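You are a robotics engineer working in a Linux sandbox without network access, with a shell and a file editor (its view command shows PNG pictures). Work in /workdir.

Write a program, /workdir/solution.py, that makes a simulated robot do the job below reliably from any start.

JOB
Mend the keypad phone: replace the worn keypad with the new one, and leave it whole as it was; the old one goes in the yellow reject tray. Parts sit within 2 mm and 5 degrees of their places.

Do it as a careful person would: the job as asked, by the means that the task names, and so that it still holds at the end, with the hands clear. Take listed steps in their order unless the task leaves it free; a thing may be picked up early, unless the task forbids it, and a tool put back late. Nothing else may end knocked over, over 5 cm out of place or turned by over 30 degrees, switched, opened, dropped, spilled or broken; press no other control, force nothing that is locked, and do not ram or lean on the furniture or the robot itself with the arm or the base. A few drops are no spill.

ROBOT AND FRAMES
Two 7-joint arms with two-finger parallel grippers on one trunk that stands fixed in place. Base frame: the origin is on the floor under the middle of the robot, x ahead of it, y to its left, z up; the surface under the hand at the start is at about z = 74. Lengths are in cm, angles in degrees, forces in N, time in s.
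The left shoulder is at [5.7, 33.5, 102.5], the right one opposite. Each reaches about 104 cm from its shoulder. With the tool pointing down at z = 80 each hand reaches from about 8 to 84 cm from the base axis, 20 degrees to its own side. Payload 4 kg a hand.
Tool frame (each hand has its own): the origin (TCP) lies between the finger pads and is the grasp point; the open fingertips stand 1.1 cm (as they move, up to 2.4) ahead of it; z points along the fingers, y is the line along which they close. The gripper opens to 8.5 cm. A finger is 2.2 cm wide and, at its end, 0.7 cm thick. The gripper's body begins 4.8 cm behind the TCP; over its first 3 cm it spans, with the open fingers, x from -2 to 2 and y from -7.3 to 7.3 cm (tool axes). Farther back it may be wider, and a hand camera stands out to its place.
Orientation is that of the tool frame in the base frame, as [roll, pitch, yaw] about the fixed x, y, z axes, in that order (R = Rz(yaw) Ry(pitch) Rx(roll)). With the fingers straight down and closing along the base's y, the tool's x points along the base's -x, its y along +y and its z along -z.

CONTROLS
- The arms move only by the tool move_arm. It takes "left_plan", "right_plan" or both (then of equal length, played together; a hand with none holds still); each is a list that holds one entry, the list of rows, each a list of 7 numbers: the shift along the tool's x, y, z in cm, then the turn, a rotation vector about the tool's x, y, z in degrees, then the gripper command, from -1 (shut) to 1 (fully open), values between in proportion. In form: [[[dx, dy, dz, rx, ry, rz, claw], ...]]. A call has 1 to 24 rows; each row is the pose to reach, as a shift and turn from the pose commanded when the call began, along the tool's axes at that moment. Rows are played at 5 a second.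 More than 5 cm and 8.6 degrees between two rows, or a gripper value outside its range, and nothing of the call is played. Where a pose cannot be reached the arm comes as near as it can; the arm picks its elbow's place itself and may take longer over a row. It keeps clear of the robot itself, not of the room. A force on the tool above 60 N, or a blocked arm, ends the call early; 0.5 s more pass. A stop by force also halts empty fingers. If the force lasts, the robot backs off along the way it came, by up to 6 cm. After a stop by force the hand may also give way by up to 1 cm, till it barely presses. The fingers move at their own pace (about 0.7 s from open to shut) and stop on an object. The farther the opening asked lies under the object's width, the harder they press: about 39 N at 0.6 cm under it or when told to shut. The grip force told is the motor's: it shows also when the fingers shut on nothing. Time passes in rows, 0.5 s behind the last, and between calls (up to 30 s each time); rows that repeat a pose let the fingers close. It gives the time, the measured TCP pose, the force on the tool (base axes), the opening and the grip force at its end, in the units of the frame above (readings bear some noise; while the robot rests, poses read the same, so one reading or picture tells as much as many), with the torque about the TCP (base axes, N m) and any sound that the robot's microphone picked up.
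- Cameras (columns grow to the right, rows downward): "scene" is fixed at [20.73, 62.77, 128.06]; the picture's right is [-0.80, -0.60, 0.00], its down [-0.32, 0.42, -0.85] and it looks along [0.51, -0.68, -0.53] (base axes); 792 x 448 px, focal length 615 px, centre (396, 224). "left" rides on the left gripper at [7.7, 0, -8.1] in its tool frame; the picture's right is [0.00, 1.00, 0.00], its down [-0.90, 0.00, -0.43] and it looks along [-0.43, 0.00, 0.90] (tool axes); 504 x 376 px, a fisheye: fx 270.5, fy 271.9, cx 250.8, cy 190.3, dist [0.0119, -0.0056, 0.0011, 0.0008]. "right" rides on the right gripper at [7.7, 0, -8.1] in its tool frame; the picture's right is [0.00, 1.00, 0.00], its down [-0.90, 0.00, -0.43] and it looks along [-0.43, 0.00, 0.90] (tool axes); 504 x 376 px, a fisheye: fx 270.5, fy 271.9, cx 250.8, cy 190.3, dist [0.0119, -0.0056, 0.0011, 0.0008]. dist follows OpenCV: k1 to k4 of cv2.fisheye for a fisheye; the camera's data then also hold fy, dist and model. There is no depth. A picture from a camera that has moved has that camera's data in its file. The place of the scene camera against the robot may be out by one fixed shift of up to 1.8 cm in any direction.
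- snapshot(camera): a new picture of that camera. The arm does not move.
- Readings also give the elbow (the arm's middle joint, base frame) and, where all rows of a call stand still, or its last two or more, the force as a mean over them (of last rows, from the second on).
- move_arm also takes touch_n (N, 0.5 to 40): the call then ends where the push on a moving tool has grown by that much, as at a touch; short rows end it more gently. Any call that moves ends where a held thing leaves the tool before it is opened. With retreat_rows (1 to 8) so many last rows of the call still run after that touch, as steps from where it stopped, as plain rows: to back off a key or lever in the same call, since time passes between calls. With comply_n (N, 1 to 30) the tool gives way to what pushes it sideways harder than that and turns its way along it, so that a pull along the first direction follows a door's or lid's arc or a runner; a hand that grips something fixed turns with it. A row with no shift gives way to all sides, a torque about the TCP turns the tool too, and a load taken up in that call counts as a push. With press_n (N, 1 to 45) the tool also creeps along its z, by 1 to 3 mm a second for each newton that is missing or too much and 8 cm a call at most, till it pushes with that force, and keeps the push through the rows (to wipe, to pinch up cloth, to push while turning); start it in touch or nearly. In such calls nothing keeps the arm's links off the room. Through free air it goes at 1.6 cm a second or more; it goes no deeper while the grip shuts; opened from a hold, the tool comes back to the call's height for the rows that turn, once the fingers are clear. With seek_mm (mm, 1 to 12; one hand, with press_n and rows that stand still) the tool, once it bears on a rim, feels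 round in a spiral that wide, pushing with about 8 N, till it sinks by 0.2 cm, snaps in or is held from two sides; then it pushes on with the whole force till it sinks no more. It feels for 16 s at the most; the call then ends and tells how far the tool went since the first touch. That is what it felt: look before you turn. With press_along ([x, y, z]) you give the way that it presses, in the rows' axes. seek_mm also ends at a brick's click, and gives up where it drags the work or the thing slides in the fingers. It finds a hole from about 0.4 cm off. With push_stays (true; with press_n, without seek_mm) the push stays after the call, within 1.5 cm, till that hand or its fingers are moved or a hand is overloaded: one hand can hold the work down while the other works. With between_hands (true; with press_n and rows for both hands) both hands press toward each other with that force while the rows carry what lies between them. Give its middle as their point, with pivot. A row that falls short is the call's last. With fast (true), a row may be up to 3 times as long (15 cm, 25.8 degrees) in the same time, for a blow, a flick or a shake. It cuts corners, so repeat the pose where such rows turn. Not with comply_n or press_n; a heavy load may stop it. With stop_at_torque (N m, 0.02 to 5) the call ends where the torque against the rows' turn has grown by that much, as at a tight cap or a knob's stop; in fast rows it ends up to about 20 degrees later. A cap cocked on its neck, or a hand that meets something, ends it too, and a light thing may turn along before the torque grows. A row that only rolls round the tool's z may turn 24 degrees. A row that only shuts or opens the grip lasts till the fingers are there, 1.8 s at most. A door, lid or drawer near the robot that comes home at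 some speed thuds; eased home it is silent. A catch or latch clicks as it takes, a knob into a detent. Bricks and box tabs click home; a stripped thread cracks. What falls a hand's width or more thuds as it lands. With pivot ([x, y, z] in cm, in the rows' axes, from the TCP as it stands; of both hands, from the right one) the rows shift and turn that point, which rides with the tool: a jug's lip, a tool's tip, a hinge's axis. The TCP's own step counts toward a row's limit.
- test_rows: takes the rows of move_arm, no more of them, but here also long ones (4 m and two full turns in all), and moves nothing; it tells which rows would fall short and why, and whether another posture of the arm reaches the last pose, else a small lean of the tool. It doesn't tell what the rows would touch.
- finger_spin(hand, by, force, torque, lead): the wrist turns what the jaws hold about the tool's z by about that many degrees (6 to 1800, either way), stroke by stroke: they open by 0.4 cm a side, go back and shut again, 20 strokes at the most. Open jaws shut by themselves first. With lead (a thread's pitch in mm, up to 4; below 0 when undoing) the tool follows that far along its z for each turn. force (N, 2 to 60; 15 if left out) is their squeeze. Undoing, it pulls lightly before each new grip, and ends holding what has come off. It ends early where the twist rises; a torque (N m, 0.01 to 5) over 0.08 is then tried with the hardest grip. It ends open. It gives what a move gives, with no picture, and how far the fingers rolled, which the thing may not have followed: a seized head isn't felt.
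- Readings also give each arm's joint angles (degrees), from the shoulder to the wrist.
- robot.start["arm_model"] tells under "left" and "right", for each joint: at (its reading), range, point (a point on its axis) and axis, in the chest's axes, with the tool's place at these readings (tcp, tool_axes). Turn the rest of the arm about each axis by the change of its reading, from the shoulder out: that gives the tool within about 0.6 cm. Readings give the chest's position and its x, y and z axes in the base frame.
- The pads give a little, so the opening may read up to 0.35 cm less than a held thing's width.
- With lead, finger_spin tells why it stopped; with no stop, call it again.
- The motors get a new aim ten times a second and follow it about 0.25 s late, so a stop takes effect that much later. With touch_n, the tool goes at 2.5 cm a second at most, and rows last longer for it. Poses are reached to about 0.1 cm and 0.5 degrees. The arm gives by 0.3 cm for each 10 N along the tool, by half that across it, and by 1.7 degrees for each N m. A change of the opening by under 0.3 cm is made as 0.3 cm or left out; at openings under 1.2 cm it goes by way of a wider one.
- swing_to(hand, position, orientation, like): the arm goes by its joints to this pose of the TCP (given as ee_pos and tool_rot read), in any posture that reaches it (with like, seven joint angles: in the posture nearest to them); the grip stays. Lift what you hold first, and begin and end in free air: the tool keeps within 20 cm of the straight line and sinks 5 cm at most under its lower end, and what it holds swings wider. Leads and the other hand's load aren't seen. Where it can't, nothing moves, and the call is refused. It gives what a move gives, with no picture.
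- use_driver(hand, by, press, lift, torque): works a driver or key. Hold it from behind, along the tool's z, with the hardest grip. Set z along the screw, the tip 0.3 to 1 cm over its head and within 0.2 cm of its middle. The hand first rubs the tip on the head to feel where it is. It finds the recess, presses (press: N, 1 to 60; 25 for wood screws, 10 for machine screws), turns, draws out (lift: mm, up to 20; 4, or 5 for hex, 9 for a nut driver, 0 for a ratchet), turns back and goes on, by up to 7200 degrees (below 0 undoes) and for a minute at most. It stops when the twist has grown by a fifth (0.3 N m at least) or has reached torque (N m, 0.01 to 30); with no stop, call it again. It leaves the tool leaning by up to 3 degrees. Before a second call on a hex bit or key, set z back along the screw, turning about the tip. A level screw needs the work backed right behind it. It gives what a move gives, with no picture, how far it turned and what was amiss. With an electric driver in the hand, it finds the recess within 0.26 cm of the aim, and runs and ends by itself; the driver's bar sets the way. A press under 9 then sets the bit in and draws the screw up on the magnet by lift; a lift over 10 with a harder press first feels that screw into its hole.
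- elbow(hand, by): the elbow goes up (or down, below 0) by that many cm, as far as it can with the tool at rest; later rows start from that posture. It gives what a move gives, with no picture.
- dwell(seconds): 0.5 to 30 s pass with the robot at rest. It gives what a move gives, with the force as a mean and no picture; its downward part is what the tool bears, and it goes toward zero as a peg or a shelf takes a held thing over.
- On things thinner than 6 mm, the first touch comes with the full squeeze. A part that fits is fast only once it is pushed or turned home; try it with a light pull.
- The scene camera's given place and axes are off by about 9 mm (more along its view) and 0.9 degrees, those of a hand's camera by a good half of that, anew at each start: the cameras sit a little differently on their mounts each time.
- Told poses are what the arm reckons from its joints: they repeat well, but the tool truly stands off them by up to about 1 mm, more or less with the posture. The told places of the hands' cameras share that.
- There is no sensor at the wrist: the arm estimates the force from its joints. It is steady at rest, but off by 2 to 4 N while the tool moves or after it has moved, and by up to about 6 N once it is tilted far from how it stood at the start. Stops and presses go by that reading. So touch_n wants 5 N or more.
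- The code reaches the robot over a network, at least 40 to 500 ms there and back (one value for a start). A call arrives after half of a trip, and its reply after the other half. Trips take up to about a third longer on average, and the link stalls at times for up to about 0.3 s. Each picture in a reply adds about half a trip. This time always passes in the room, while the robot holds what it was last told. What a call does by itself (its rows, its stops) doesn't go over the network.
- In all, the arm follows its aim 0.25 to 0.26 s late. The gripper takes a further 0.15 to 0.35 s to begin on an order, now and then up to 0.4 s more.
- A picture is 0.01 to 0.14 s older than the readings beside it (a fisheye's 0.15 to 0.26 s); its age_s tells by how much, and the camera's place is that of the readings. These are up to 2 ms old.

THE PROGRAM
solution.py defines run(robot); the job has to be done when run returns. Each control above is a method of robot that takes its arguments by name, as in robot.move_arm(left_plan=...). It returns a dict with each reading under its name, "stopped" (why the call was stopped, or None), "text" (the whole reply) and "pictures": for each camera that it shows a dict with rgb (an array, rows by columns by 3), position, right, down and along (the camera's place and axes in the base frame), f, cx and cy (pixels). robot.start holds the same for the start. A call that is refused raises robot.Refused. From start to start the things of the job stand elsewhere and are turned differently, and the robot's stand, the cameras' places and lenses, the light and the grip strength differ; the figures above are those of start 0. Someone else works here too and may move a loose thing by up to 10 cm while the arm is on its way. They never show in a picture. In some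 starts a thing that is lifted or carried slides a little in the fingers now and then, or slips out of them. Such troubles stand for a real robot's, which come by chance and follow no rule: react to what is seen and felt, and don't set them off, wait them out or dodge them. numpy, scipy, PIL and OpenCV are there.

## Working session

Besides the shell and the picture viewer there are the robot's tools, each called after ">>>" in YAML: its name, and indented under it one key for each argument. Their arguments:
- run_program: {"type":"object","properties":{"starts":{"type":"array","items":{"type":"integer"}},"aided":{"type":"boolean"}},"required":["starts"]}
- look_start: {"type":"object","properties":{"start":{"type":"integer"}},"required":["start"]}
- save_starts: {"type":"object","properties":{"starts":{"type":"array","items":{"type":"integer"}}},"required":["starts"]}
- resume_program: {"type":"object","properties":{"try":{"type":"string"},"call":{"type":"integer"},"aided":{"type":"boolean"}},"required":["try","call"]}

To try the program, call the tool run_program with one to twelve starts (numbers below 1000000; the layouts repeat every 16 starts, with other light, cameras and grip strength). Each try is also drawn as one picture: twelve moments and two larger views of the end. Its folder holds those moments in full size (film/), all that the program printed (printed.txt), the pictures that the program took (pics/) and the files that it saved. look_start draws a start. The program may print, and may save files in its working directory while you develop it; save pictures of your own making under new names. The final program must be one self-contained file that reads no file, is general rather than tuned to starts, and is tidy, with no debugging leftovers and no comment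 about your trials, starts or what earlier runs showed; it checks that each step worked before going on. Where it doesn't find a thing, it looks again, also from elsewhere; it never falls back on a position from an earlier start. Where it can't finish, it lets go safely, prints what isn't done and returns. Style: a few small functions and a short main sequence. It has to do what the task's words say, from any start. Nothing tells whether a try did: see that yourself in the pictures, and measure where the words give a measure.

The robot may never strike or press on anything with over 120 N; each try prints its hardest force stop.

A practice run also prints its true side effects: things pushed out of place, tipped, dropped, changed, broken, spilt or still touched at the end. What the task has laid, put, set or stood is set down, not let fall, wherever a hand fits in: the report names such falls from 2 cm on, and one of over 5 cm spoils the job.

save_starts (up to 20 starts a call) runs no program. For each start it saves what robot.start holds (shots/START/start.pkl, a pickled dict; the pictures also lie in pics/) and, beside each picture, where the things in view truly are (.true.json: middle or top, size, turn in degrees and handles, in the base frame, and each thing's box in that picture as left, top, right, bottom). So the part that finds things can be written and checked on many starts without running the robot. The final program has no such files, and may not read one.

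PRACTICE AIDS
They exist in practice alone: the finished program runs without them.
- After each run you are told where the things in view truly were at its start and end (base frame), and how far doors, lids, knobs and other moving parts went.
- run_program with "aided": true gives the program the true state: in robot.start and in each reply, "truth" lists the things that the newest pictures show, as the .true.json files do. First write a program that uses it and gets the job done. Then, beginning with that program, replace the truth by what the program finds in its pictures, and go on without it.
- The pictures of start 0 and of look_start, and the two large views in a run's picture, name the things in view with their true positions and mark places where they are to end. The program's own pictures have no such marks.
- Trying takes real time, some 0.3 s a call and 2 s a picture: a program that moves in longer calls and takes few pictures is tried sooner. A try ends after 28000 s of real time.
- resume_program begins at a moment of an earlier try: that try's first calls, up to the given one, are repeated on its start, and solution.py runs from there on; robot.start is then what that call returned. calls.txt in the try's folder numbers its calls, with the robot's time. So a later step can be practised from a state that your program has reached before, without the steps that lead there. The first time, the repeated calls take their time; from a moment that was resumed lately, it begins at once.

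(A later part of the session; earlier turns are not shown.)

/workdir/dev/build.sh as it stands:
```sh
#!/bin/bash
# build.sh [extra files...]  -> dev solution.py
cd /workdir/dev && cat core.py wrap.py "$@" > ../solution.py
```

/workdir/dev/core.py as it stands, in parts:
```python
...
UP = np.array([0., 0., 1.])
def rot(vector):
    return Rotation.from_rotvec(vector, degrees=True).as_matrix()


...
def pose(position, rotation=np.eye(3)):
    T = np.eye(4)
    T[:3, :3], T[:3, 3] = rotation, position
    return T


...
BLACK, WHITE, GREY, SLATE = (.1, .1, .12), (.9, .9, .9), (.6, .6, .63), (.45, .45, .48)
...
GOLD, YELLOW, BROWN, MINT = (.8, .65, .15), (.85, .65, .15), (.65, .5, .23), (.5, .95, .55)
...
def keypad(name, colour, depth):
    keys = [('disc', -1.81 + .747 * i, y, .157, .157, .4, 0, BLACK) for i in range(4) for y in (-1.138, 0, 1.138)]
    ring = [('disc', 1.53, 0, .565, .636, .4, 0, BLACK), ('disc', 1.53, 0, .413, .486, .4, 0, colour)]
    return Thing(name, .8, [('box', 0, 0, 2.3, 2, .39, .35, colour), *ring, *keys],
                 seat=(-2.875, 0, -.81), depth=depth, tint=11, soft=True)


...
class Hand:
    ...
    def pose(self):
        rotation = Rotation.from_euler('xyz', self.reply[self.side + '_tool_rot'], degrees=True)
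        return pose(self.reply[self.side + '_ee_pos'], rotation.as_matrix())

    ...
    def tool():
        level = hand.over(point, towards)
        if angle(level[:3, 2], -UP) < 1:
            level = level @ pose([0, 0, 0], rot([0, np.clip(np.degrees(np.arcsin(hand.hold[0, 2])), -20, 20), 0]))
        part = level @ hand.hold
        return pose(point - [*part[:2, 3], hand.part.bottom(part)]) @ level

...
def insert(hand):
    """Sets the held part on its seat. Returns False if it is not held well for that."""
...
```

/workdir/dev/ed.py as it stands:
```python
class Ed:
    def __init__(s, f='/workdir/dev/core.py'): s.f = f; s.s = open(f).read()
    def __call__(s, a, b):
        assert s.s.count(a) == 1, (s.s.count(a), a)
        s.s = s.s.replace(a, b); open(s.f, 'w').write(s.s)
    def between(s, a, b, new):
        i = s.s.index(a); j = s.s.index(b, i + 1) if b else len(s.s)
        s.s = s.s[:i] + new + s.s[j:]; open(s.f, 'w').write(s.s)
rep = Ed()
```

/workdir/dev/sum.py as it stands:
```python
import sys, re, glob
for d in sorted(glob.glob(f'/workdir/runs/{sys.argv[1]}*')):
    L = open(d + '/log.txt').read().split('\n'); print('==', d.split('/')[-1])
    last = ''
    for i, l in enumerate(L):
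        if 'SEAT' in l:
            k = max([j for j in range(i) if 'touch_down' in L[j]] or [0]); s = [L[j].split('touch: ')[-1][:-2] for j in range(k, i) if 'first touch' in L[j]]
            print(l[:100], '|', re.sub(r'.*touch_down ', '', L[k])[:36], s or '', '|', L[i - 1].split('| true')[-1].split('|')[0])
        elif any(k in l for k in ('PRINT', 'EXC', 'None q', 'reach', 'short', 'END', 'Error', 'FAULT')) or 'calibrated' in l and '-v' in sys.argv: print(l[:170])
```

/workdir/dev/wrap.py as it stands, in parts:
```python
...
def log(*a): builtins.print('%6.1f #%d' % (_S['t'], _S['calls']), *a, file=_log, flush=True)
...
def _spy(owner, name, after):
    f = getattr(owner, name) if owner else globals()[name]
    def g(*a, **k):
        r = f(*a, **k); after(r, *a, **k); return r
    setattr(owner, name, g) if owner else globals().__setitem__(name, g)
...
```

```bash
cd /workdir && python3 dev/sum.py 021 -v; grep -h joints runs/021*/log.txt
```

```text
== 021_start0
  51.0 #22 calibrated left [ 7.74 -0.43 -8.41] [-0.44  0.01  0.9 ] [60.43 11.53 77.61] yaw -89.4 tilt 0.0
 109.5 #50 PRINT Starting over: the fingers missed the battery.
 241.2 #126 SEAT new keypad True [ 0.   -0.01  0.01] [-0.   -0.   -0.45] | gap 0.08 xy err [0.02 0.03] [-1.5, -  |  [60.5, 14.4, 76.8] -90.0 0 
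 275.0 #147 SEAT circuit board True [0.06 0.02 0.07] [ 0.    0.   -0.13] | gap -0.04 xy err [ 0.01 -0.01] [-1.4  |  [60.5, 11.5, 77.6] -90.0 0 
 309.8 #168 SEAT battery True [-0.01  0.06  0.03] [-0.   -0.    0.02] | gap -0.01 xy err [ 0.04 -0.  ] [-3.1  |  [60.5, 13.0, 77.9] -90.0 0 
 344.1 #189 SEAT back shell True [0.02 0.02 0.13] [ 0.   -0.    0.19] | gap 0.08 xy err [ 0.01 -0.01] [0.1,   |  [60.5, 11.5, 77.7] -90.0 0 
 357.7 #194 PRINT The phone is mended.
 361.9 #197 END cpu 45 pics 46
== 021_start1
  46.1 #17    track back shell None q 0.44 | true [70.5, -3.5, 77.6] -90.0 0 | pic 5
  62.6 #26 calibrated right [ 7.16 -0.17 -8.31] [-0.43  0.03  0.9 ] [70.47 -3.47 77.65] yaw -87.1 tilt 0.0
 157.4 #74 PRINT Starting over: the circuit board slipped out.
 297.9 #153 SEAT new keypad True [-0.04  0.09 -0.05] [-0.   -0.    0.04] | gap 0.12 xy err [-0.01  0.01] [0.0,   |  [70.3, -0.6, 76.8] -89.0 0 
 314.7 #163 PRINT Starting over: the fingers missed the circuit board.
 350.5 #187 SEAT circuit board True [-0.    0.03  0.04] [-0.    0.   -0.18] | gap -0.02 xy err [ 0.02 -0.03] [-2.7  |  [70.5, -3.5, 77.6] -89.0 0 
 383.3 #208 SEAT battery True [-0.14  0.03  0.09] [ 0.   -0.    0.26] | gap 0.13 xy err [0.03 0.01] [-0.7, -  |  [70.3, -2.1, 77.9] -89.0 0 
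 415.1 #229 SEAT back shell True [0.03 0.06 0.17] [ 0.56 -0.47  0.16] | gap 0.13 xy err [0.04 0.03] [-0.7, 1  |  [70.5, -3.5, 77.7] -89.0 0 
 428.0 #234 PRINT The phone is mended.
 432.6 #237 END cpu 55 pics 54
== 021_start11
  56.0 #23 calibrated left [ 7.28  0.24 -7.85] [-0.42 -0.03  0.91] [70.59  6.62 77.59] yaw -94.3 tilt 0.0
 216.4 #107 PRINT Starting over: the fingers missed the new keypad.
 264.2 #130 SEAT new keypad False [-0.05 -0.27  0.01] [ 0.   -0.    0.12] | gap 0.59 xy err [ 0.02 -0.03] [-0.2, ['[-0.26, 0.15, -0.56]'] |  [70.6, 9.4, 76.8] -92.0 0 
 307.2 #148 SEAT new keypad False [-0.09 -0.28 -0.02] [-0.   -0.    0.12] | gap 0.20 xy err [-0.04  0.03] [0.3,  ['[-0.24, 0.33, -0.48]'] |  [70.6, 9.4, 76.8] -92.0 0 
 350.3 #166 SEAT new keypad False [ 0.13 -0.24  0.2 ] [-0.11 -5.27 -1.34] | gap 0.27 xy err [ 0.03 -0.  ] [1.1,  ['[-0.28, 0.21, -0.51]'] |  [70.6, 9.3, 77.0] -93.0 5 
 358.5 #170 PRINT Starting over: stopped in row 2 (left hand): the held thing left the tool; the commanded pose is now the measured one.
 363.2 #175 SEAT new keypad False [ 0.   -0.23 -0.03] [ 0.   -0.   -0.71] | gap 0.27 xy err [ 0.03 -0.  ] [1.1,  ['[-0.28, 0.21, -0.51]'] |  [70.7, 9.4, 76.8] -92.0 0 
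 406.6 #193 SEAT new keypad False [ 0.06 -0.23  0.21] [ 0.08 -4.99 -0.99] | gap 0.25 xy err [ 0.   -0.01] [1.3,  ['[-0.35, 0.17, -0.43]'] |  [70.6, 9.3, 77.0] -93.0 5 
 435.8 #210 SEAT new keypad False [ 0.19 -0.28  0.22] [-0.22 -5.48 -0.13] | gap 0.29 xy err [-0.04 -0.04] [0.6,  ['[-0.23, 0.25, -0.5]'] |  [70.6, 9.2, 77.0] -92.0 5 
 444.7 #214 PRINT Starting over: stopped in row 3 (left hand): the held thing left the tool; the commanded pose is now the measured one.
 451.2 #219 SEAT new keypad False [ 0.07 -0.21  0.27] [-0.19 -5.48 -0.52] | gap 0.29 xy err [-0.04 -0.04] [0.6,  ['[-0.23, 0.25, -0.5]'] |  [70.7, 9.4, 77.0] -92.0 4 
 463.6 #225 PRINT Starting over: the fingers missed the new keypad.
 469.2 #230 SEAT new keypad False [ 0.   -0.22 -0.02] [-0.   -0.    0.02] | gap 0.29 xy err [-0.04 -0.04] [0.6,  ['[-0.23, 0.25, -0.5]'] |  [70.7, 9.4, 76.8] -92.0 0 
 508.5 #243 PRINT Not done: the new keypad does not get there.
 512.5 #246 END cpu 48 pics 51
== 021_start6
  61.6 #25 calibrated right [ 7.04  0.7  -8.12] [-0.43 -0.02  0.9 ] [60.51 -8.49 77.61] yaw -93.4 tilt 0.0
 247.4 #122 SEAT new keypad False [ 0.19 -0.09  0.17] [-0.02 -5.05 -0.  ] | gap 0.03 xy err [-0.02 -0.02] [-0.5,  |  [60.6, -5.8, 77.0] -91.0 5 
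 272.4 #139 SEAT new keypad True [ 0.   -0.11 -0.04] [-0.   -0.   -0.11] | gap -0.09 xy err [-0.03  0.13] [-0.6  |  [60.6, -5.6, 76.8] -91.0 0 
 306.1 #161 SEAT circuit board True [0.02 0.03 0.02] [-0.    0.   -0.21] | gap -0.04 xy err [ 0.   -0.02] [-1.8  |  [60.5, -8.5, 77.6] -91.0 0 
 340.3 #182 SEAT battery True [ 0.02 -0.02 -0.02] [ 0.   -0.    0.35] | gap -0.08 xy err [0.01 0.02] [0.3, 0  |  [60.6, -7.1, 77.9] -90.0 0 
 373.1 #203 SEAT back shell True [0.04 0.04 0.14] [0.   0.   0.17] | gap 0.09 xy err [ 0.01 -0.04] [0.1,   |  [60.5, -8.5, 77.7] -90.0 0 
 386.5 #208 PRINT The phone is mended.
 391.3 #211 END cpu 46 pics 48
 361.9 #197 joints left [ -65.8   18.4 -100.2   20.1    6.2   38.4 -132.4] [ 27.7  76.8  -6.9 111.9  58.   92.2 160.3]
 361.9 #197 joints right [ -65.8   42.1 -103.6   86.3   41.8   91.9  142.8] [ -65.2   47.3 -100.2   98.3   46.3  102.   147.7]
 432.6 #237 joints left [ -66.2   31.3 -103.7   57.2   25.    77.4  118.3] [  9.9  59.  -52.7  98.5  53.4 101.8 147.7]
 432.6 #237 joints right [ -66.    36.2 -100.4   17.4   -7.5   21.8 -132.5] [ 42.3  75.5   7.8 107.3  46.3  93.3 142.7]
 512.5 #246 joints left [ -66.2   32.1 -100.4   22.8   22.9   50.8 -135.6] [ 24.9  78.4 -26.6  98.5  54.4  97.6 159.8]
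 512.5 #246 joints right [ -66.    42.2 -103.7   86.4   41.7   91.8  142.9] [ -65.5   47.4 -100.2   98.4   46.4  101.8  147.8]
 391.3 #211 joints left [ -65.9   34.7 -103.7   56.7   18.7   78.1  118.3] [  9.9  59.5 -33.4  98.4  54.1 102.1 147.2]
 391.3 #211 joints right [ -65.8   32.6 -100.5   44.5   -1.7   29.  -139.4] [ 42.4  65.5  -0.2 111.3  54.2  92.1 143. ]
```

```bash
cd /workdir/runs && grep -B3 -A3 "fingers missed" 021_start0/log.txt 021_start1/log.txt -h | cut -c1-170; grep -B3 -A3 -m1 "fingers missed" 021_start11/log.txt | cut -c1-170;  grep -B4 -A3 "slipped" 021_start1/log.txt | cut -c1-170; grep -h "PICK\|hold" 021_start0/log.txt | cut -c1-130; sed -n 40,52p 021_start0/calls.txt
```

```text
  94.7 #43    find back shell [46.45 24.51 74.7 ] yaw -89.4 tilt 0.0 q 1.00 | true [46.6, 24.5, 74.8] -90.0 0 | pic 12
  94.7 #43 DONE back shell
  98.8 #45    find battery [60.41 12.89 77.96] yaw -89.3 tilt 0.0 q 0.92 | true [60.5, 12.9, 77.9] -90.0 0 | pic 13
 109.5 #50 PRINT Starting over: the fingers missed the battery.
 112.2 #53    find battery [60.34 12.86 78.01] yaw -89.5 tilt 0.0 q 0.92 | true [60.4, 12.9, 77.9] -90.0 0 | pic 14
 121.8 #58 PICK battery w 3.4 hold [0.03 0.   2.18] [-0.    0.4  -0.08] stretch 59.3
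 124.1 #60    track battery [46.47 -1.44 78.8 ] yaw -89.5 tilt 0.0 q 0.70 | true [46.5, -1.5, 78.8] -90.0 0 | pic 15
--
 297.9 #153 SEAT new keypad True [-0.04  0.09 -0.05] [-0.   -0.    0.04]
 301.4 #156    find vice [70.32 -3.45 77.65] yaw -86.0 tilt 0.0 q 1.00 | true [70.5, -4.7, 75.7] -89.0 0 | pic 36
 304.0 #158    find circuit board [56.6  -3.38 74.35] yaw -83.8 tilt 0.0 q 0.98 | true [56.7, -3.5, 74.4] -87.0 0 | pic 37
 314.7 #163 PRINT Starting over: the fingers missed the circuit board.
 317.8 #166    find vice [70.34 -3.41 77.65] yaw -86.0 tilt 0.0 q 0.99 | true [70.5, -4.7, 75.7] -89.0 0 | pic 38
 320.4 #168    find circuit board [50.84 -5.47 74.38] yaw -83.8 tilt 0.0 q 1.00 | true [50.9, -5.2, 74.4] -87.0 0 | pic 39
 323.4 #170    find circuit board [50.74 -5.15 74.32] yaw -83.9 tilt 0.0 q 0.98 | true [50.9, -5.2, 74.4] -87.0 0 | pic 40
 195.8 #97 DONE worn keypad
 201.9 #100    find vice [70.78  6.6  77.59] yaw -96.0 tilt 0.0 q 0.96 | true [70.5, 5.3, 75.7] -92.0 0 | pic 25
 204.8 #102    find new keypad [69.72 21.73 75.57] yaw -94.4 tilt 0.0 q 0.99 | true [69.5, 21.5, 75.7] -90.0 0 | pic 26
 216.4 #107 PRINT Starting over: the fingers missed the new keypad.
 220.6 #110    find vice [70.78  6.63 77.59] yaw -95.9 tilt 0.0 q 1.00 | true [70.5, 5.3, 75.7] -92.0 0 | pic 27
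 224.2 #112    find new keypad [69.55 21.51 75.62] yaw -98.4 tilt 0.0 q 1.00 | true [69.4, 21.4, 75.7] -94.0 0 | pic 28
 235.4 #117 PICK new keypad w 3.87 hold [-0.05  0.    2.26] [0.   0.1  0.32] stretch 65.3
 144.5 #67    find circuit board [70.29 -3.47 77.67] yaw -85.8 tilt 0.0 q 0.92 | true [70.4, -3.5, 77.6] -89.0 0 | pic 17
 154.6 #72 PICK circuit board w 4.03 hold [-0.01  0.    1.96] [-0.1  -0.3  -0.37] stretch 71.8
 157.4 #74    !! ['stopped in row 6 (right hand): the held thing left the tool; the commanded pose is now the measured one']
 157.4 #74    !! stopped stopped in row 6 (right hand): the held thing left the tool; the commanded pose is now the measured one
 157.4 #74 PRINT Starting over: the circuit board slipped out.
 159.9 #77    find circuit board [59.2  -3.25 74.64] yaw -71.7 tilt 8.3 q 0.97 | true [59.3, -3.5, 74.7] -75.0 9 | pic 18
 162.9 #79    find circuit board [59.25 -3.41 74.64] yaw -71.8 tilt 8.3 q 0.97 | true [59.3, -3.5, 74.7] -75.0 9 | pic 19
 173.7 #84 PICK circuit board w 4.01 hold [-0.09  0.    2.  ] [-0.1   0.05  0.24] stretch 56.8
  79.5 #34 PICK back shell w 4.79 hold [0.02 0.   1.67] [-0.1   0.2  -0.01] stretch 59.6
  83.0 #37    hold back shell None [-0.05 -0.03 -0.04] [ 0.    0.   -0.04] w 4.79
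 121.8 #58 PICK battery w 3.4 hold [0.03 0.   2.18] [-0.    0.4  -0.08] stretch 59.3
 124.1 #60    hold battery None [-0.1  -0.01 -0.16] [ 0.   -0.    0.04] w 3.4
 150.3 #73 PICK circuit board w 3.89 hold [-0.03  0.    2.09] [-0.3   0.3  -0.03] stretch 59.7
 153.4 #76    hold circuit board None [-0.07 -0.02 -0.12] [-0.    0.   -0.11] w 3.89
 184.8 #92 PICK worn keypad w 3.83 hold [-0.01  0.    2.29] [0.   0.   0.07] stretch 58.4
 190.2 #97    hold worn keypad None [-0.02 -0.03 -0.  ] [0.   0.   0.16] w 3.83
 225.3 #114 PICK new keypad w 3.83 hold [-0.04  0.    2.19] [0.4  0.1  0.01] stretch 54.8
 228.3 #117    hold new keypad None [ 0.03 -0.03 -0.02] [-0.   -0.    1.15] w 3.83
 258.8 #135 PICK circuit board w 3.99 hold [-0.03  0.    1.95] [ 0.3 -0.2 -0. ] stretch 46.9
 262.0 #138    hold circuit board None [ 0.02 -0.03  0.05] [0.   0.   0.25] w 3.99
 292.5 #156 PICK battery w 3.4 hold [0.05 0.   2.18] [ 0.  -0.1 -0.3] stretch 53.9
 296.1 #159    hold battery None [ 0.02 -0.03  0.07] [-0.   -0.    0.12] w 3.4
 326.9 #177 PICK back shell w 4.79 hold [-0.01  0.    1.53] [-0.1  -0.2  -0.03] stretch 42.1
 330.6 #180    hold back shell None [ 0.04 -0.03  0.06] [0.   0.   0.03] w 4.79
40 92.2 s move_arm
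41 93.6 s move_arm
42 94.7 s move_arm
43 94.9 s snapshot
44 98.8 s move_arm
45 99.0 s snapshot
46 102.1 s move_arm
47 103.5 s move_arm
48 105.2 s move_arm
49 107.1 s move_arm
50 109.5 s move_arm
51 111.1 s move_arm
52 112.2 s move_arm
```

```bash
cd /workdir/dev && python3 - <<'E'
import sys; sys.path.insert(0,'/workdir/dev')
from ed import rep
rep("6 * UP + rot(towards * UP) @ (-2, 0, 0), towards)", "rot(-towards * UP) @ (3, 0, 6), towards)")
rep("def keypad(name, colour, depth):", "def keypad(name, colour):")
rep("depth=depth, tint=11", "depth=.14, tint=11")
rep("keypad('new keypad', WHITE, .08), keypad('worn keypad', BROWN, .16)", "keypad('new keypad', WHITE), keypad('worn keypad', BROWN)")
rep("seat=(-1.4, 0, .28), depth=.16", "seat=(-1.4, 0, .28), depth=.33")
rep("depth=.33, shapes=[\n    ('box', 0, 0, 5.2", "depth=.47, shapes=[\n    ('box', 0, 0, 5.2")
rep("if hand.pose[2, 3] - tool[2, 3] < .3:", "if hand.pose[2, 3] - tool[2, 3] < .35:")
E
cat >> wrap.py <<'E'
_spy(Hand, 'grip', lambda r, h, w: log('   grip', round(w, 2), '->', h.width, h.reply[h.side + '_finger_force'], h.reply[h.side + '_ft_force'], 'z %.2f' % h.pose[2, 3]))
E
./build.sh
```

```text
(no output)
```

>>> run_program:
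  starts: [0,1,11,6]
  aided: true

```text
start 0: the program ran to its end; ended at 343 s after 187 calls; force stops 0; side effects: none; picture: runs/022_start0/film.png
truly, at the start (base frame, cm): new keypad middle [59.5, 26.5, 75.7], turned -90.0 degrees; front shell middle [60.5, 11.5, 77.0], turned -90.0 degrees; back shell middle [60.5, 11.5, 77.6], turned -90.0 degrees; tray top [69.0, -7.5, 75.0], turned -90.0 degrees; yellow reject tray middle [69.0, -7.5, 75.7], turned -90.0 degrees; phone vice middle [60.5, 10.3, 75.7], turned -90.0 degrees; green job board middle [63.5, 11.5, 74.6], turned -90.0 degrees
truly, at the end (base frame, cm): front shell middle [60.5, 11.5, 77.0], turned -90.0 degrees; back shell middle [60.5, 11.5, 77.6], turned -90.0 degrees; worn keypad middle [69.2, -7.3, 75.4], turned -33.0 degrees; tray top [69.0, -7.5, 75.0], turned -90.0 degrees; phone vice middle [60.5, 10.3, 75.7], turned -90.0 degrees; green job board middle [63.5, 11.5, 74.6], turned -90.0 degrees; yellow reject tray middle [69.0, -7.5, 75.7], turned -90.0 degrees; keypad leaflet middle [87.7, 13.2, 87.3], turned -88.0 degrees
The phone is mended.

start 1: the program ran to its end; ended at 408 s after 213 calls; force stops 0; side effects: none; picture: runs/022_start1/film.png
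truly, at the start (base frame, cm): new keypad middle [69.5, 11.5, 75.7], turned -90.0 degrees; front shell middle [70.5, -3.5, 77.0], turned -90.0 degrees; back shell middle [70.5, -3.5, 77.6], turned -90.0 degrees; tray top [79.0, -22.5, 75.0], turned -90.0 degrees; phone vice middle [70.5, -4.7, 75.7], turned -90.0 degrees; yellow reject tray middle [79.0, -22.5, 75.7], turned -90.0 degrees; green job board middle [73.5, -3.5, 74.6], turned -90.0 degrees
truly, at the end (base frame, cm): new keypad middle [70.5, -0.6, 76.8], turned -90.0 degrees; front shell middle [70.5, -3.5, 77.0], turned -90.0 degrees; back shell middle [70.5, -3.5, 77.6], turned -90.0 degrees; worn keypad middle [79.3, -22.5, 75.4], turned 8.0 degrees; tray top [79.0, -22.5, 75.0], turned -90.0 degrees; phone vice middle [70.5, -4.7, 75.7], turned -90.0 degrees; green job board middle [73.5, -3.5, 74.6], turned -90.0 degrees; yellow reject tray middle [79.0, -22.5, 75.7], turned -90.0 degrees; keypad leaflet middle [95.9, 0.0, 87.3], turned -90.0 degrees; microfibre cloth middle [48.4, 61.1, 75.8], its own corners [[45.5, 64.6, 74.1], [41.1, 54.6, 74.1], [46.4, 54.7, 74.1], [59.2, 68.7, 74.1]], 35% lying open
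The phone is mended.

start 11: the program ran to its end; ended at 359 s after 196 calls; force stops 0; side effects: none; picture: runs/022_start11/film.png
truly, at the start (base frame, cm): new keypad middle [69.5, 21.5, 75.7], turned -90.0 degrees; front shell middle [70.5, 6.5, 77.0], turned -90.0 degrees; back shell middle [70.5, 6.5, 77.6], turned -90.0 degrees; tray top [79.0, -12.5, 75.0], turned -90.0 degrees; phone vice middle [70.5, 5.3, 75.7], turned -90.0 degrees; yellow reject tray middle [79.0, -12.5, 75.7], turned -90.0 degrees; green job board middle [73.5, 6.5, 74.6], turned -90.0 degrees
truly, at the end (base frame, cm): front shell middle [70.5, 6.5, 77.0], turned -90.0 degrees; back shell middle [70.5, 6.5, 77.6], turned -90.0 degrees; worn keypad middle [79.5, -12.5, 75.4], turned -30.0 degrees; tray top [79.0, -12.5, 75.0], turned -90.0 degrees; phone vice middle [70.5, 5.3, 75.7], turned -90.0 degrees; green job board middle [73.5, 6.5, 74.6], turned -90.0 degrees; yellow reject tray middle [79.0, -12.5, 75.7], turned -90.0 degrees; keypad leaflet middle [96.5, 0.7, 87.3], turned -91.0 degrees
Starting over: the battery slipped out.
Starting over: the battery slipped out.
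The phone is mended.

start 6: the program ran to its end; ended at 404 s after 217 calls; force stops 0; side effects: none; picture: runs/022_start6/film.png
truly, at the start (base frame, cm): new keypad middle [59.5, 6.5, 75.7], turned -90.0 degrees; front shell middle [60.5, -8.5, 77.0], turned -90.0 degrees; back shell middle [60.5, -8.5, 77.6], turned -90.0 degrees; tray top [69.0, -27.5, 75.0], turned -90.0 degrees; yellow reject tray middle [69.0, -27.5, 75.7], turned -90.0 degrees; phone vice middle [60.5, -9.7, 75.7], turned -90.0 degrees; green job board middle [63.5, -8.5, 74.6], turned -90.0 degrees; keypad leaflet middle [87.4, -17.4, 87.3], turned -92.0 degrees
truly, at the end (base frame, cm): new keypad middle [60.5, -5.6, 76.8], turned -90.0 degrees; front shell middle [60.5, -8.5, 77.0], turned -90.0 degrees; back shell middle [60.5, -8.5, 77.6], turned -90.0 degrees; worn keypad middle [69.2, -27.5, 75.4], turned 5.0 degrees; tray top [69.0, -27.5, 75.0], turned -90.0 degrees; phone vice middle [60.5, -9.7, 75.7], turned -90.0 degrees; green job board middle [63.5, -8.5, 74.6], turned -90.0 degrees; yellow reject tray middle [69.0, -27.5, 75.7], turned -90.0 degrees; keypad leaflet middle [87.4, -17.4, 87.3], turned -92.0 degrees; microfibre cloth middle [38.4, 56.1, 75.8], its own corners [[35.5, 59.6, 74.1], [31.1, 49.6, 74.1], [36.4, 49.7, 74.1], [49.2, 63.7, 74.1]], 35% lying open
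Starting over: the worn keypad slipped out.
Starting over: the fingers missed the circuit board.
The phone is mended.
```

```bash
cd /workdir && python3 dev/sum.py 022 -v; grep -h -B1 "PICK" runs/022_start{0,11}/log.txt | grep -v '^--' | cut -c1-120
```

```text
== 022_start0
  50.6 #22 calibrated left [ 7.7  -0.35 -8.44] [-0.44  0.    0.9 ] [60.42 11.53 77.59] yaw -90.0 tilt 0.0
 225.9 #118 SEAT new keypad True [ 0.01 -0.06  0.03] [-0.   -0.    0.12] | gap 0.04 xy err [-0.02  0.04] [-1.9,  |  [60.5, 14.4, 76.8] -90.0 0 
 256.5 #138 SEAT circuit board True [0.02 0.03 0.09] [-0.    0.   -0.12] | gap -0.00 xy err [0.   0.01] [-1.2,   |  [60.5, 11.5, 77.6] -90.0 0 
 290.6 #158 SEAT battery True [ 0.03 -0.06  0.09] [-0.   -0.    0.36] | gap -0.07 xy err [-0.01 -0.02] [-1.3  |  [60.4, 12.9, 77.9] -90.0 0 
 324.7 #179 SEAT back shell True [0.01 0.04 0.16] [ 0.   -0.    0.04] | gap 0.12 xy err [0.04 0.01] [-1.0, -  |  [60.5, 11.5, 77.7] -90.0 0 
 338.3 #184 PRINT The phone is mended.
 342.5 #187 END cpu 40 pics 45
== 022_start1
  63.1 #27 calibrated right [ 7.18  0.1  -8.32] [-0.43  0.01  0.9 ] [70.49 -3.46 77.64] yaw -89.8 tilt 0.0
 287.2 #140 SEAT new keypad True [ 0.02 -0.02 -0.02] [ 0.   -0.    0.22] | gap 0.22 xy err [0.01 0.04] [-0.2, 1 ['[-0.03, 0.03, 0.01]'] |  [70.5, -0.6, 76.8] -90.0 0 
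 316.9 #160 SEAT circuit board True [-0.01  0.01  0.03] [ 0.    0.   -0.14] | gap -0.04 xy err [0.02 0.03] [-1.8,   |  [70.5, -3.5, 77.6] -90.0 0 
 350.1 #182 SEAT battery True [ 0.01  0.02 -0.01] [ 0.   -0.   -0.07] | gap -0.06 xy err [0.03 0.  ] [-1.8,   |  [70.5, -2.1, 77.9] -90.0 0 
 389.5 #205 SEAT back shell True [-0.02 -0.02  0.15] [ 0.   -0.    0.13] | gap 0.56 xy err [0.02 0.05] [-0.7, - ['[-0.09, -0.06, 0.05]'] |  [70.5, -3.5, 77.7] -90.0 0 
 403.0 #210 PRINT The phone is mended.
 407.6 #213 END cpu 43 pics 49
== 022_start11
  54.8 #23 calibrated left [ 7.27 -0.2  -7.84] [-0.42  0.01  0.91] [70.56  6.62 77.58] yaw -89.9 tilt 0.0
 113.7 #51 PRINT Starting over: the battery slipped out.
 224.3 #116 SEAT new keypad True [-0.01  0.02 -0.03] [ 0.   -0.   -0.01] | gap -0.04 xy err [0.   0.05] [0.4, 0  |  [70.5, 9.4, 76.8] -90.0 0 
 255.4 #135 SEAT circuit board False [0.03 0.04 0.19] [ 0.01  1.2  -0.05] | gap -0.00 xy err [0.04 0.01] [0.2, -  |  [70.5, 6.5, 77.7] -90.0 1 
 280.0 #151 SEAT circuit board True [0.04 0.   0.01] [ 0.    0.   -0.05] | gap -0.03 xy err [0.02 0.01] [0.3, 0  |  [70.5, 6.5, 77.6] -90.0 0 
 300.8 #162 PRINT Starting over: the battery slipped out.
 305.5 #167 SEAT battery True [ 0.06 -0.01  0.03] [0.   0.   0.69] | gap -0.03 xy err [0.02 0.01] [0.3, 0  |  [70.5, 7.9, 77.9] -89.0 0 
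 340.0 #188 SEAT back shell True [0.06 0.03 0.12] [-0.   -0.   -0.01] | gap 0.09 xy err [ 0.02 -0.02] [-1.8,  |  [70.5, 6.5, 77.7] -90.0 0 
 354.2 #193 PRINT The phone is mended.
 358.4 #196 END cpu 43 pics 48
== 022_start6
  59.8 #24 calibrated right [ 7.07  0.42 -8.12] [-0.43  0.    0.9 ] [60.48 -8.51 77.6 ] yaw -89.9 tilt 0.0
 187.3 #89 PRINT Starting over: the worn keypad slipped out.
 265.5 #135 SEAT new keypad True [-0.02 -0.04  0.02] [-0.    0.    0.02] | gap 0.10 xy err [-0.01  0.03] [-0.1,  |  [60.5, -5.6, 76.8] -90.0 0 
 282.3 #144 PRINT Starting over: the fingers missed the circuit board.
 319.6 #168 SEAT circuit board True [0.01 0.03 0.02] [-0.    0.    0.01] | gap -0.02 xy err [0.03 0.01] [-1.5,   |  [60.5, -8.5, 77.6] -90.0 0 
 352.0 #188 SEAT battery True [ 0.05  0.04 -0.  ] [-0.   -0.    0.16] | gap -0.08 xy err [ 0.04 -0.  ] [-0.8  |  [60.6, -7.2, 77.9] -90.0 0 
 385.5 #209 SEAT back shell True [0.01 0.03 0.15] [-0.    0.   -0.19] | gap 0.11 xy err [-0.01 -0.02] [1.4,   |  [60.5, -8.5, 77.7] -90.0 0 
 398.7 #214 PRINT The phone is mended.
 403.5 #217 END cpu 46 pics 51
  77.5 #34    !! ['heard: pop']
  77.5 #34 PICK back shell w 4.79 hold [0.07 0.   1.56] [ 0.2   0.2  -0.05] stretch 59.8
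 105.0 #49    grip 2.4 -> 3.4 33.7 [-1.9, -0.1, 0.7] z 79.98
 107.0 #50 PICK battery w 3.4 hold [0.01 0.   1.99] [ 0.3  -0.2  -0.04] stretch 59.4
 133.0 #64    grip 3.0 -> 3.99 33.3 [-1.2, -0.4, 1.1] z 79.53
 134.9 #65 PICK circuit board w 3.99 hold [0.01 0.   1.87] [ 0.2  -0.3  -0.34] stretch 59.6
 166.8 #82    grip 3.0 -> 3.83 37.6 [-0.9, -1.1, 5.1] z 79.06
 168.8 #83 PICK worn keypad w 3.83 hold [-0.08  0.    2.3 ] [0.1  0.   0.17] stretch 58.7
 207.6 #105    grip 3.0 -> 3.83 37.9 [-2.3, -0.9, 0.8] z 77.85
 209.6 #106 PICK new keypad w 3.83 hold [0.02 0.   2.2 ] [ 0.   -0.1   0.41] stretch 54.6
 240.6 #126    grip 3.0 -> 3.99 34.4 [-2.5, -0.2, 5.8] z 76.26
 242.5 #127 PICK circuit board w 3.99 hold [-0.03  0.    1.96] [ 0.   -0.   -0.17] stretch 46.6
 271.7 #145    grip 2.4 -> 3.4 33.9 [-0.4, -2.2, 3.7] z 76.33
 273.6 #146 PICK battery w 3.4 hold [0.02 0.   2.04] [-0.1  -0.4   0.13] stretch 53.7
 305.9 #166    grip 3.79 -> 4.79 33.9 [-0.4, -0.9, 0.4] z 76.32
 307.8 #167 PICK back shell w 4.79 hold [-0.02  0.    1.6 ] [ 0.1  -0.    0.08] stretch 42.1
  82.4 #34    !! ['heard: pop']
  82.4 #34 PICK back shell w 4.81 hold [0.04 0.   1.69] [ 0.1   0.   -0.01] stretch 70.8
 109.5 #49    grip 2.4 -> 3.41 26.6 [0.8, -0.6, -0.8] z 79.87
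 111.4 #50 PICK battery w 3.41 hold [-0.01  0.    2.04] [ 0.1  -0.2  -0.27] stretch 70.3
 131.0 #62    grip 3.0 -> 4.0 26.2 [1.9, -1.2, 0.3] z 79.40
 132.9 #63 PICK circuit board w 4.0 hold [0.02 0.   1.78] [0.3  0.1  0.15] stretch 70.8
 165.2 #81    grip 3.0 -> 3.85 28.7 [-0.6, -1.2, 3.0] z 79.04
 167.1 #82 PICK worn keypad w 3.85 hold [-0.01  0.    2.33] [-0.   -0.1   0.01] stretch 69.6
 205.6 #103    grip 3.0 -> 3.85 28.5 [-0.7, 0.1, 2.2] z 77.84
 207.6 #104 PICK new keypad w 3.85 hold [-0.    0.    2.23] [-0.1  -0.1  -0.12] stretch 65.2
 238.2 #123    grip 3.0 -> 4.0 25.6 [0.1, -0.6, 4.5] z 76.21
 240.2 #124 PICK circuit board w 4.0 hold [-0.02  0.    1.97] [ 0.   -0.   -0.16] stretch 57.7
 264.2 #139    grip 3.0 -> 4.0 26.3 [0.0, -0.4, -0.4] z 79.60
 266.2 #140 PICK circuit board w 4.0 hold [-0.02  0.    1.83] [-0.29 -1.4   0.26] stretch 70.6
 293.3 #157    grip 2.4 -> 3.41 27.2 [2.1, -1.1, 1.8] z 76.29
 295.2 #158 PICK battery w 3.41 hold [0.01 0.   2.1 ] [ 0.1  -0.1   0.07] stretch 63.7
 321.1 #175    grip 3.79 -> 4.81 27.8 [0.1, -0.3, -0.5] z 76.31
 323.0 #176 PICK back shell w 4.81 hold [-0.01  0.    1.62] [-0.1  -0.3   0.13] stretch 53.0
```

```bash
cd /workdir/runs && grep -B5 -A4 "slipped\|missed" 022_start11/log.txt 022_start6/log.txt -h | grep -v "find vice" | cut -c1-160; grep -B12 "SEAT back shell" 022_start1/log.txt | cut -c1-170 | head -8; grep -h "touch_down" 022_start11/log.txt | cut -c1-120
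```

```text
 101.2 #45    find battery [70.54  8.01 77.83] yaw -90.1 tilt 0.0 q 0.95 | true [70.5, 7.9, 77.9] -90.0 0 | pic 13
 109.5 #49    grip 2.4 -> 3.41 26.6 [0.8, -0.6, -0.8] z 79.87
 111.4 #50 PICK battery w 3.41 hold [-0.01  0.    2.04] [ 0.1  -0.2  -0.27] stretch 70.3
 113.7 #51    !! ['stopped in row 8 (left hand): the held thing left the tool; the commanded pose is now the measured one']
 113.7 #51    !! stopped stopped in row 8 (left hand): the held thing left the tool; the commanded pose is now the measured one
 113.7 #51 PRINT Starting over: the battery slipped out.
 116.5 #54    find battery [55.73 -5.64 74.2 ] yaw -84.4 tilt 0.0 q 0.95 | true [55.6, -5.7, 74.3] -84.0 0 | pic 14
 119.1 #56    find battery [55.7  -5.58 74.2 ] yaw -84.5 tilt 0.0 q 0.95 | true [55.6, -5.7, 74.3] -84.0 0 | pic 15
 119.1 #56 DONE battery
 123.1 #58    find circuit board [70.55  6.59 77.62] yaw -90.0 tilt 0.0 q 0.92 | true [70.5, 6.5, 77.6] -90.0 0 | pic 16
--
 295.2 #158 PICK battery w 3.41 hold [0.01 0.   2.1 ] [ 0.1  -0.1   0.07] stretch 63.7
 299.0 #161    track battery [70.6   8.03 79.2 ] yaw -90.0 tilt 0.7 q 0.81 | true [70.5, 8.0, 79.2] -90.0 0 | pic 40
 299.0 #161    hold battery None [0.03 0.   0.13] [-0.32 -0.82  0.01] w 3.41
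 300.8 #162    !! ['stopped in row 2 (left hand): the held thing left the tool; the commanded pose is now the measured one']
 300.8 #162    !! stopped stopped in row 2 (left hand): the held thing left the tool; the commanded pose is now the measured one
 300.8 #162 PRINT Starting over: the battery slipped out.
 305.5 #167    find battery [70.56  7.96 77.88] yaw -89.3 tilt 0.0 q 0.92 | true [70.5, 7.9, 77.9] -89.0 0 | pic 42
 305.5 #167 SEAT battery True [ 0.06 -0.01  0.03] [0.   0.   0.69]
--
 173.7 #82    find worn keypad [60.48 -5.58 76.73] yaw -89.9 tilt 0.0 q 0.99 | true [60.5, -5.6, 76.8] -90.0 0 | pic 20
 182.4 #86    grip 3.0 -> 3.83 32.8 [-1.8, -0.5, 2.6] z 79.07
 184.3 #87 PICK worn keypad w 3.83 hold [0.08 0.   2.34] [-0.    0.2  -0.03] stretch 62.0
 187.3 #89    !! ['stopped in row 6 (right hand): the held thing left the tool; the commanded pose is now the measured one']
 187.3 #89    !! stopped stopped in row 6 (right hand): the held thing left the tool; the commanded pose is now the measured one
 187.3 #89 PRINT Starting over: the worn keypad slipped out.
 191.2 #92    find reject tray [ 69.03 -27.5   75.85] yaw -90.1 tilt 0.0 q 0.91 | true [69.0, -27.5, 75.7] -90.0 0 | pic 21
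 194.3 #94    find worn keypad [ 61.85 -12.46  77.75] yaw -61.8 tilt 6.3 q 0.97 | true [61.9, -12.4, 77.8] -62.0 6 | pic 22
 196.9 #96    find worn keypad [ 61.83 -12.43  77.75] yaw -61.8 tilt 6.3 q 0.96 | true [61.9, -12.4, 77.8] -62.0 6 | pic 23
 205.6 #100    grip 3.0 -> 3.83 35.1 [1.6, 0.0, 1.0] z 79.88
--
 265.5 #135 SEAT new keypad True [-0.02 -0.04  0.02] [-0.    0.    0.02]
 272.5 #140    find circuit board [46.52 -8.41 74.32] yaw -89.7 tilt 0.0 q 0.99 | true [46.5, -8.4, 74.4] -90.0 0 | pic 34
 280.2 #143    grip 3.0 -> 3.04 0.8 [-1.7, -0.5, 5.2] z 76.33
 282.3 #144    grip 5.0 -> 5.05 0.1 [-0.8, 0.1, -0.4] z 76.34
 282.3 #144 PRINT Starting over: the fingers missed the circuit board.
 288.0 #149    find circuit board [ 37.25 -11.15  74.34] yaw -89.8 tilt 0.0 q 0.97 | true [37.3, -11.1, 74.4] -90.0 0 | pic 36
 291.2 #151    find circuit board [ 37.25 -11.1   74.31] yaw -89.8 tilt 0.0 q 1.00 | true [37.3, -11.1, 74.4] -90.0 0 | pic 37
 300.5 #155    grip 3.0 -> 3.99 30.1 [-1.2, -0.7, 2.8] z 76.26
 355.2 #186    find back shell [ 56.53 -16.47  74.77] yaw -89.9 tilt 0.0 q 1.00 | true [56.5, -16.5, 74.8] -90.0 0 | pic 45
 365.7 #191    grip 3.79 -> 4.8 32.2 [-2.0, 0.3, 0.3] z 76.31
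 367.5 #192 PICK back shell w 4.8 hold [-0.03  0.    1.54] [-0.2  -0.3  -0.46] stretch 53.8
 371.0 #195    track back shell [70.4  -3.37 79.53] yaw -90.0 tilt 0.1 q 0.91 | true [70.4, -3.4, 79.5] -90.0 0 | pic 46
 371.0 #195    hold back shell None [ 0.02 -0.02  0.05] [ 0.    0.   -0.02] w 4.8
 376.0 #198    touch_down gap 0.56 xy err [0.02 0.05] [-0.7, -0.3, 1.0] lean 0 stretch 71.7 stopped
 382.6 #199    !! ['the right tool went since the first touch: [-0.09, -0.06, 0.05]']
 382.6 #199    !! stopped stopped in row 3 (right hand): it sank and bears again, or is held from two sides; the commanded pose is now the measured one
  54.8 #23    touch_down gap 0.66 xy err [0.03 0.01] [0.9, 1.6, -1.0] lean 0 stretch 70.6 stopped
  92.5 #39    touch_down gap -0.06 xy err [ 0.06 -0.04] [0.7, -1.3, 3.0] lean 0 stretch 52.9 free
 143.1 #68    touch_down gap -0.12 xy err [ 0.01 -0.09] [0.9, -1.5, 1.4] lean 0 stretch 57.7 free
 179.5 #89    touch_down gap -0.18 xy err [0.08 0.  ] [2.6, -0.1, 1.4] lean 28 stretch 71.0 free
 217.7 #110    touch_down gap -0.04 xy err [0.   0.05] [0.4, 0.2, 4.3] lean 0 stretch 69.5 free
 250.9 #130    touch_down gap -0.00 xy err [0.04 0.01] [0.2, -1.0, 1.3] lean 0 stretch 70.7 stopped
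 275.5 #146    touch_down gap -0.03 xy err [0.02 0.01] [0.3, 0.1, 3.5] lean 1 stretch 70.7 free
 333.7 #182    touch_down gap 0.09 xy err [ 0.02 -0.02] [-1.8, 0.6, 5.4] lean 0 stretch 70.5 free
 351.9 #192    touch_down gap 1.07 xy err [0.05 0.04] [-0.7, -1.6, -0.1] lean 0 stretch 70.6 stopped
```

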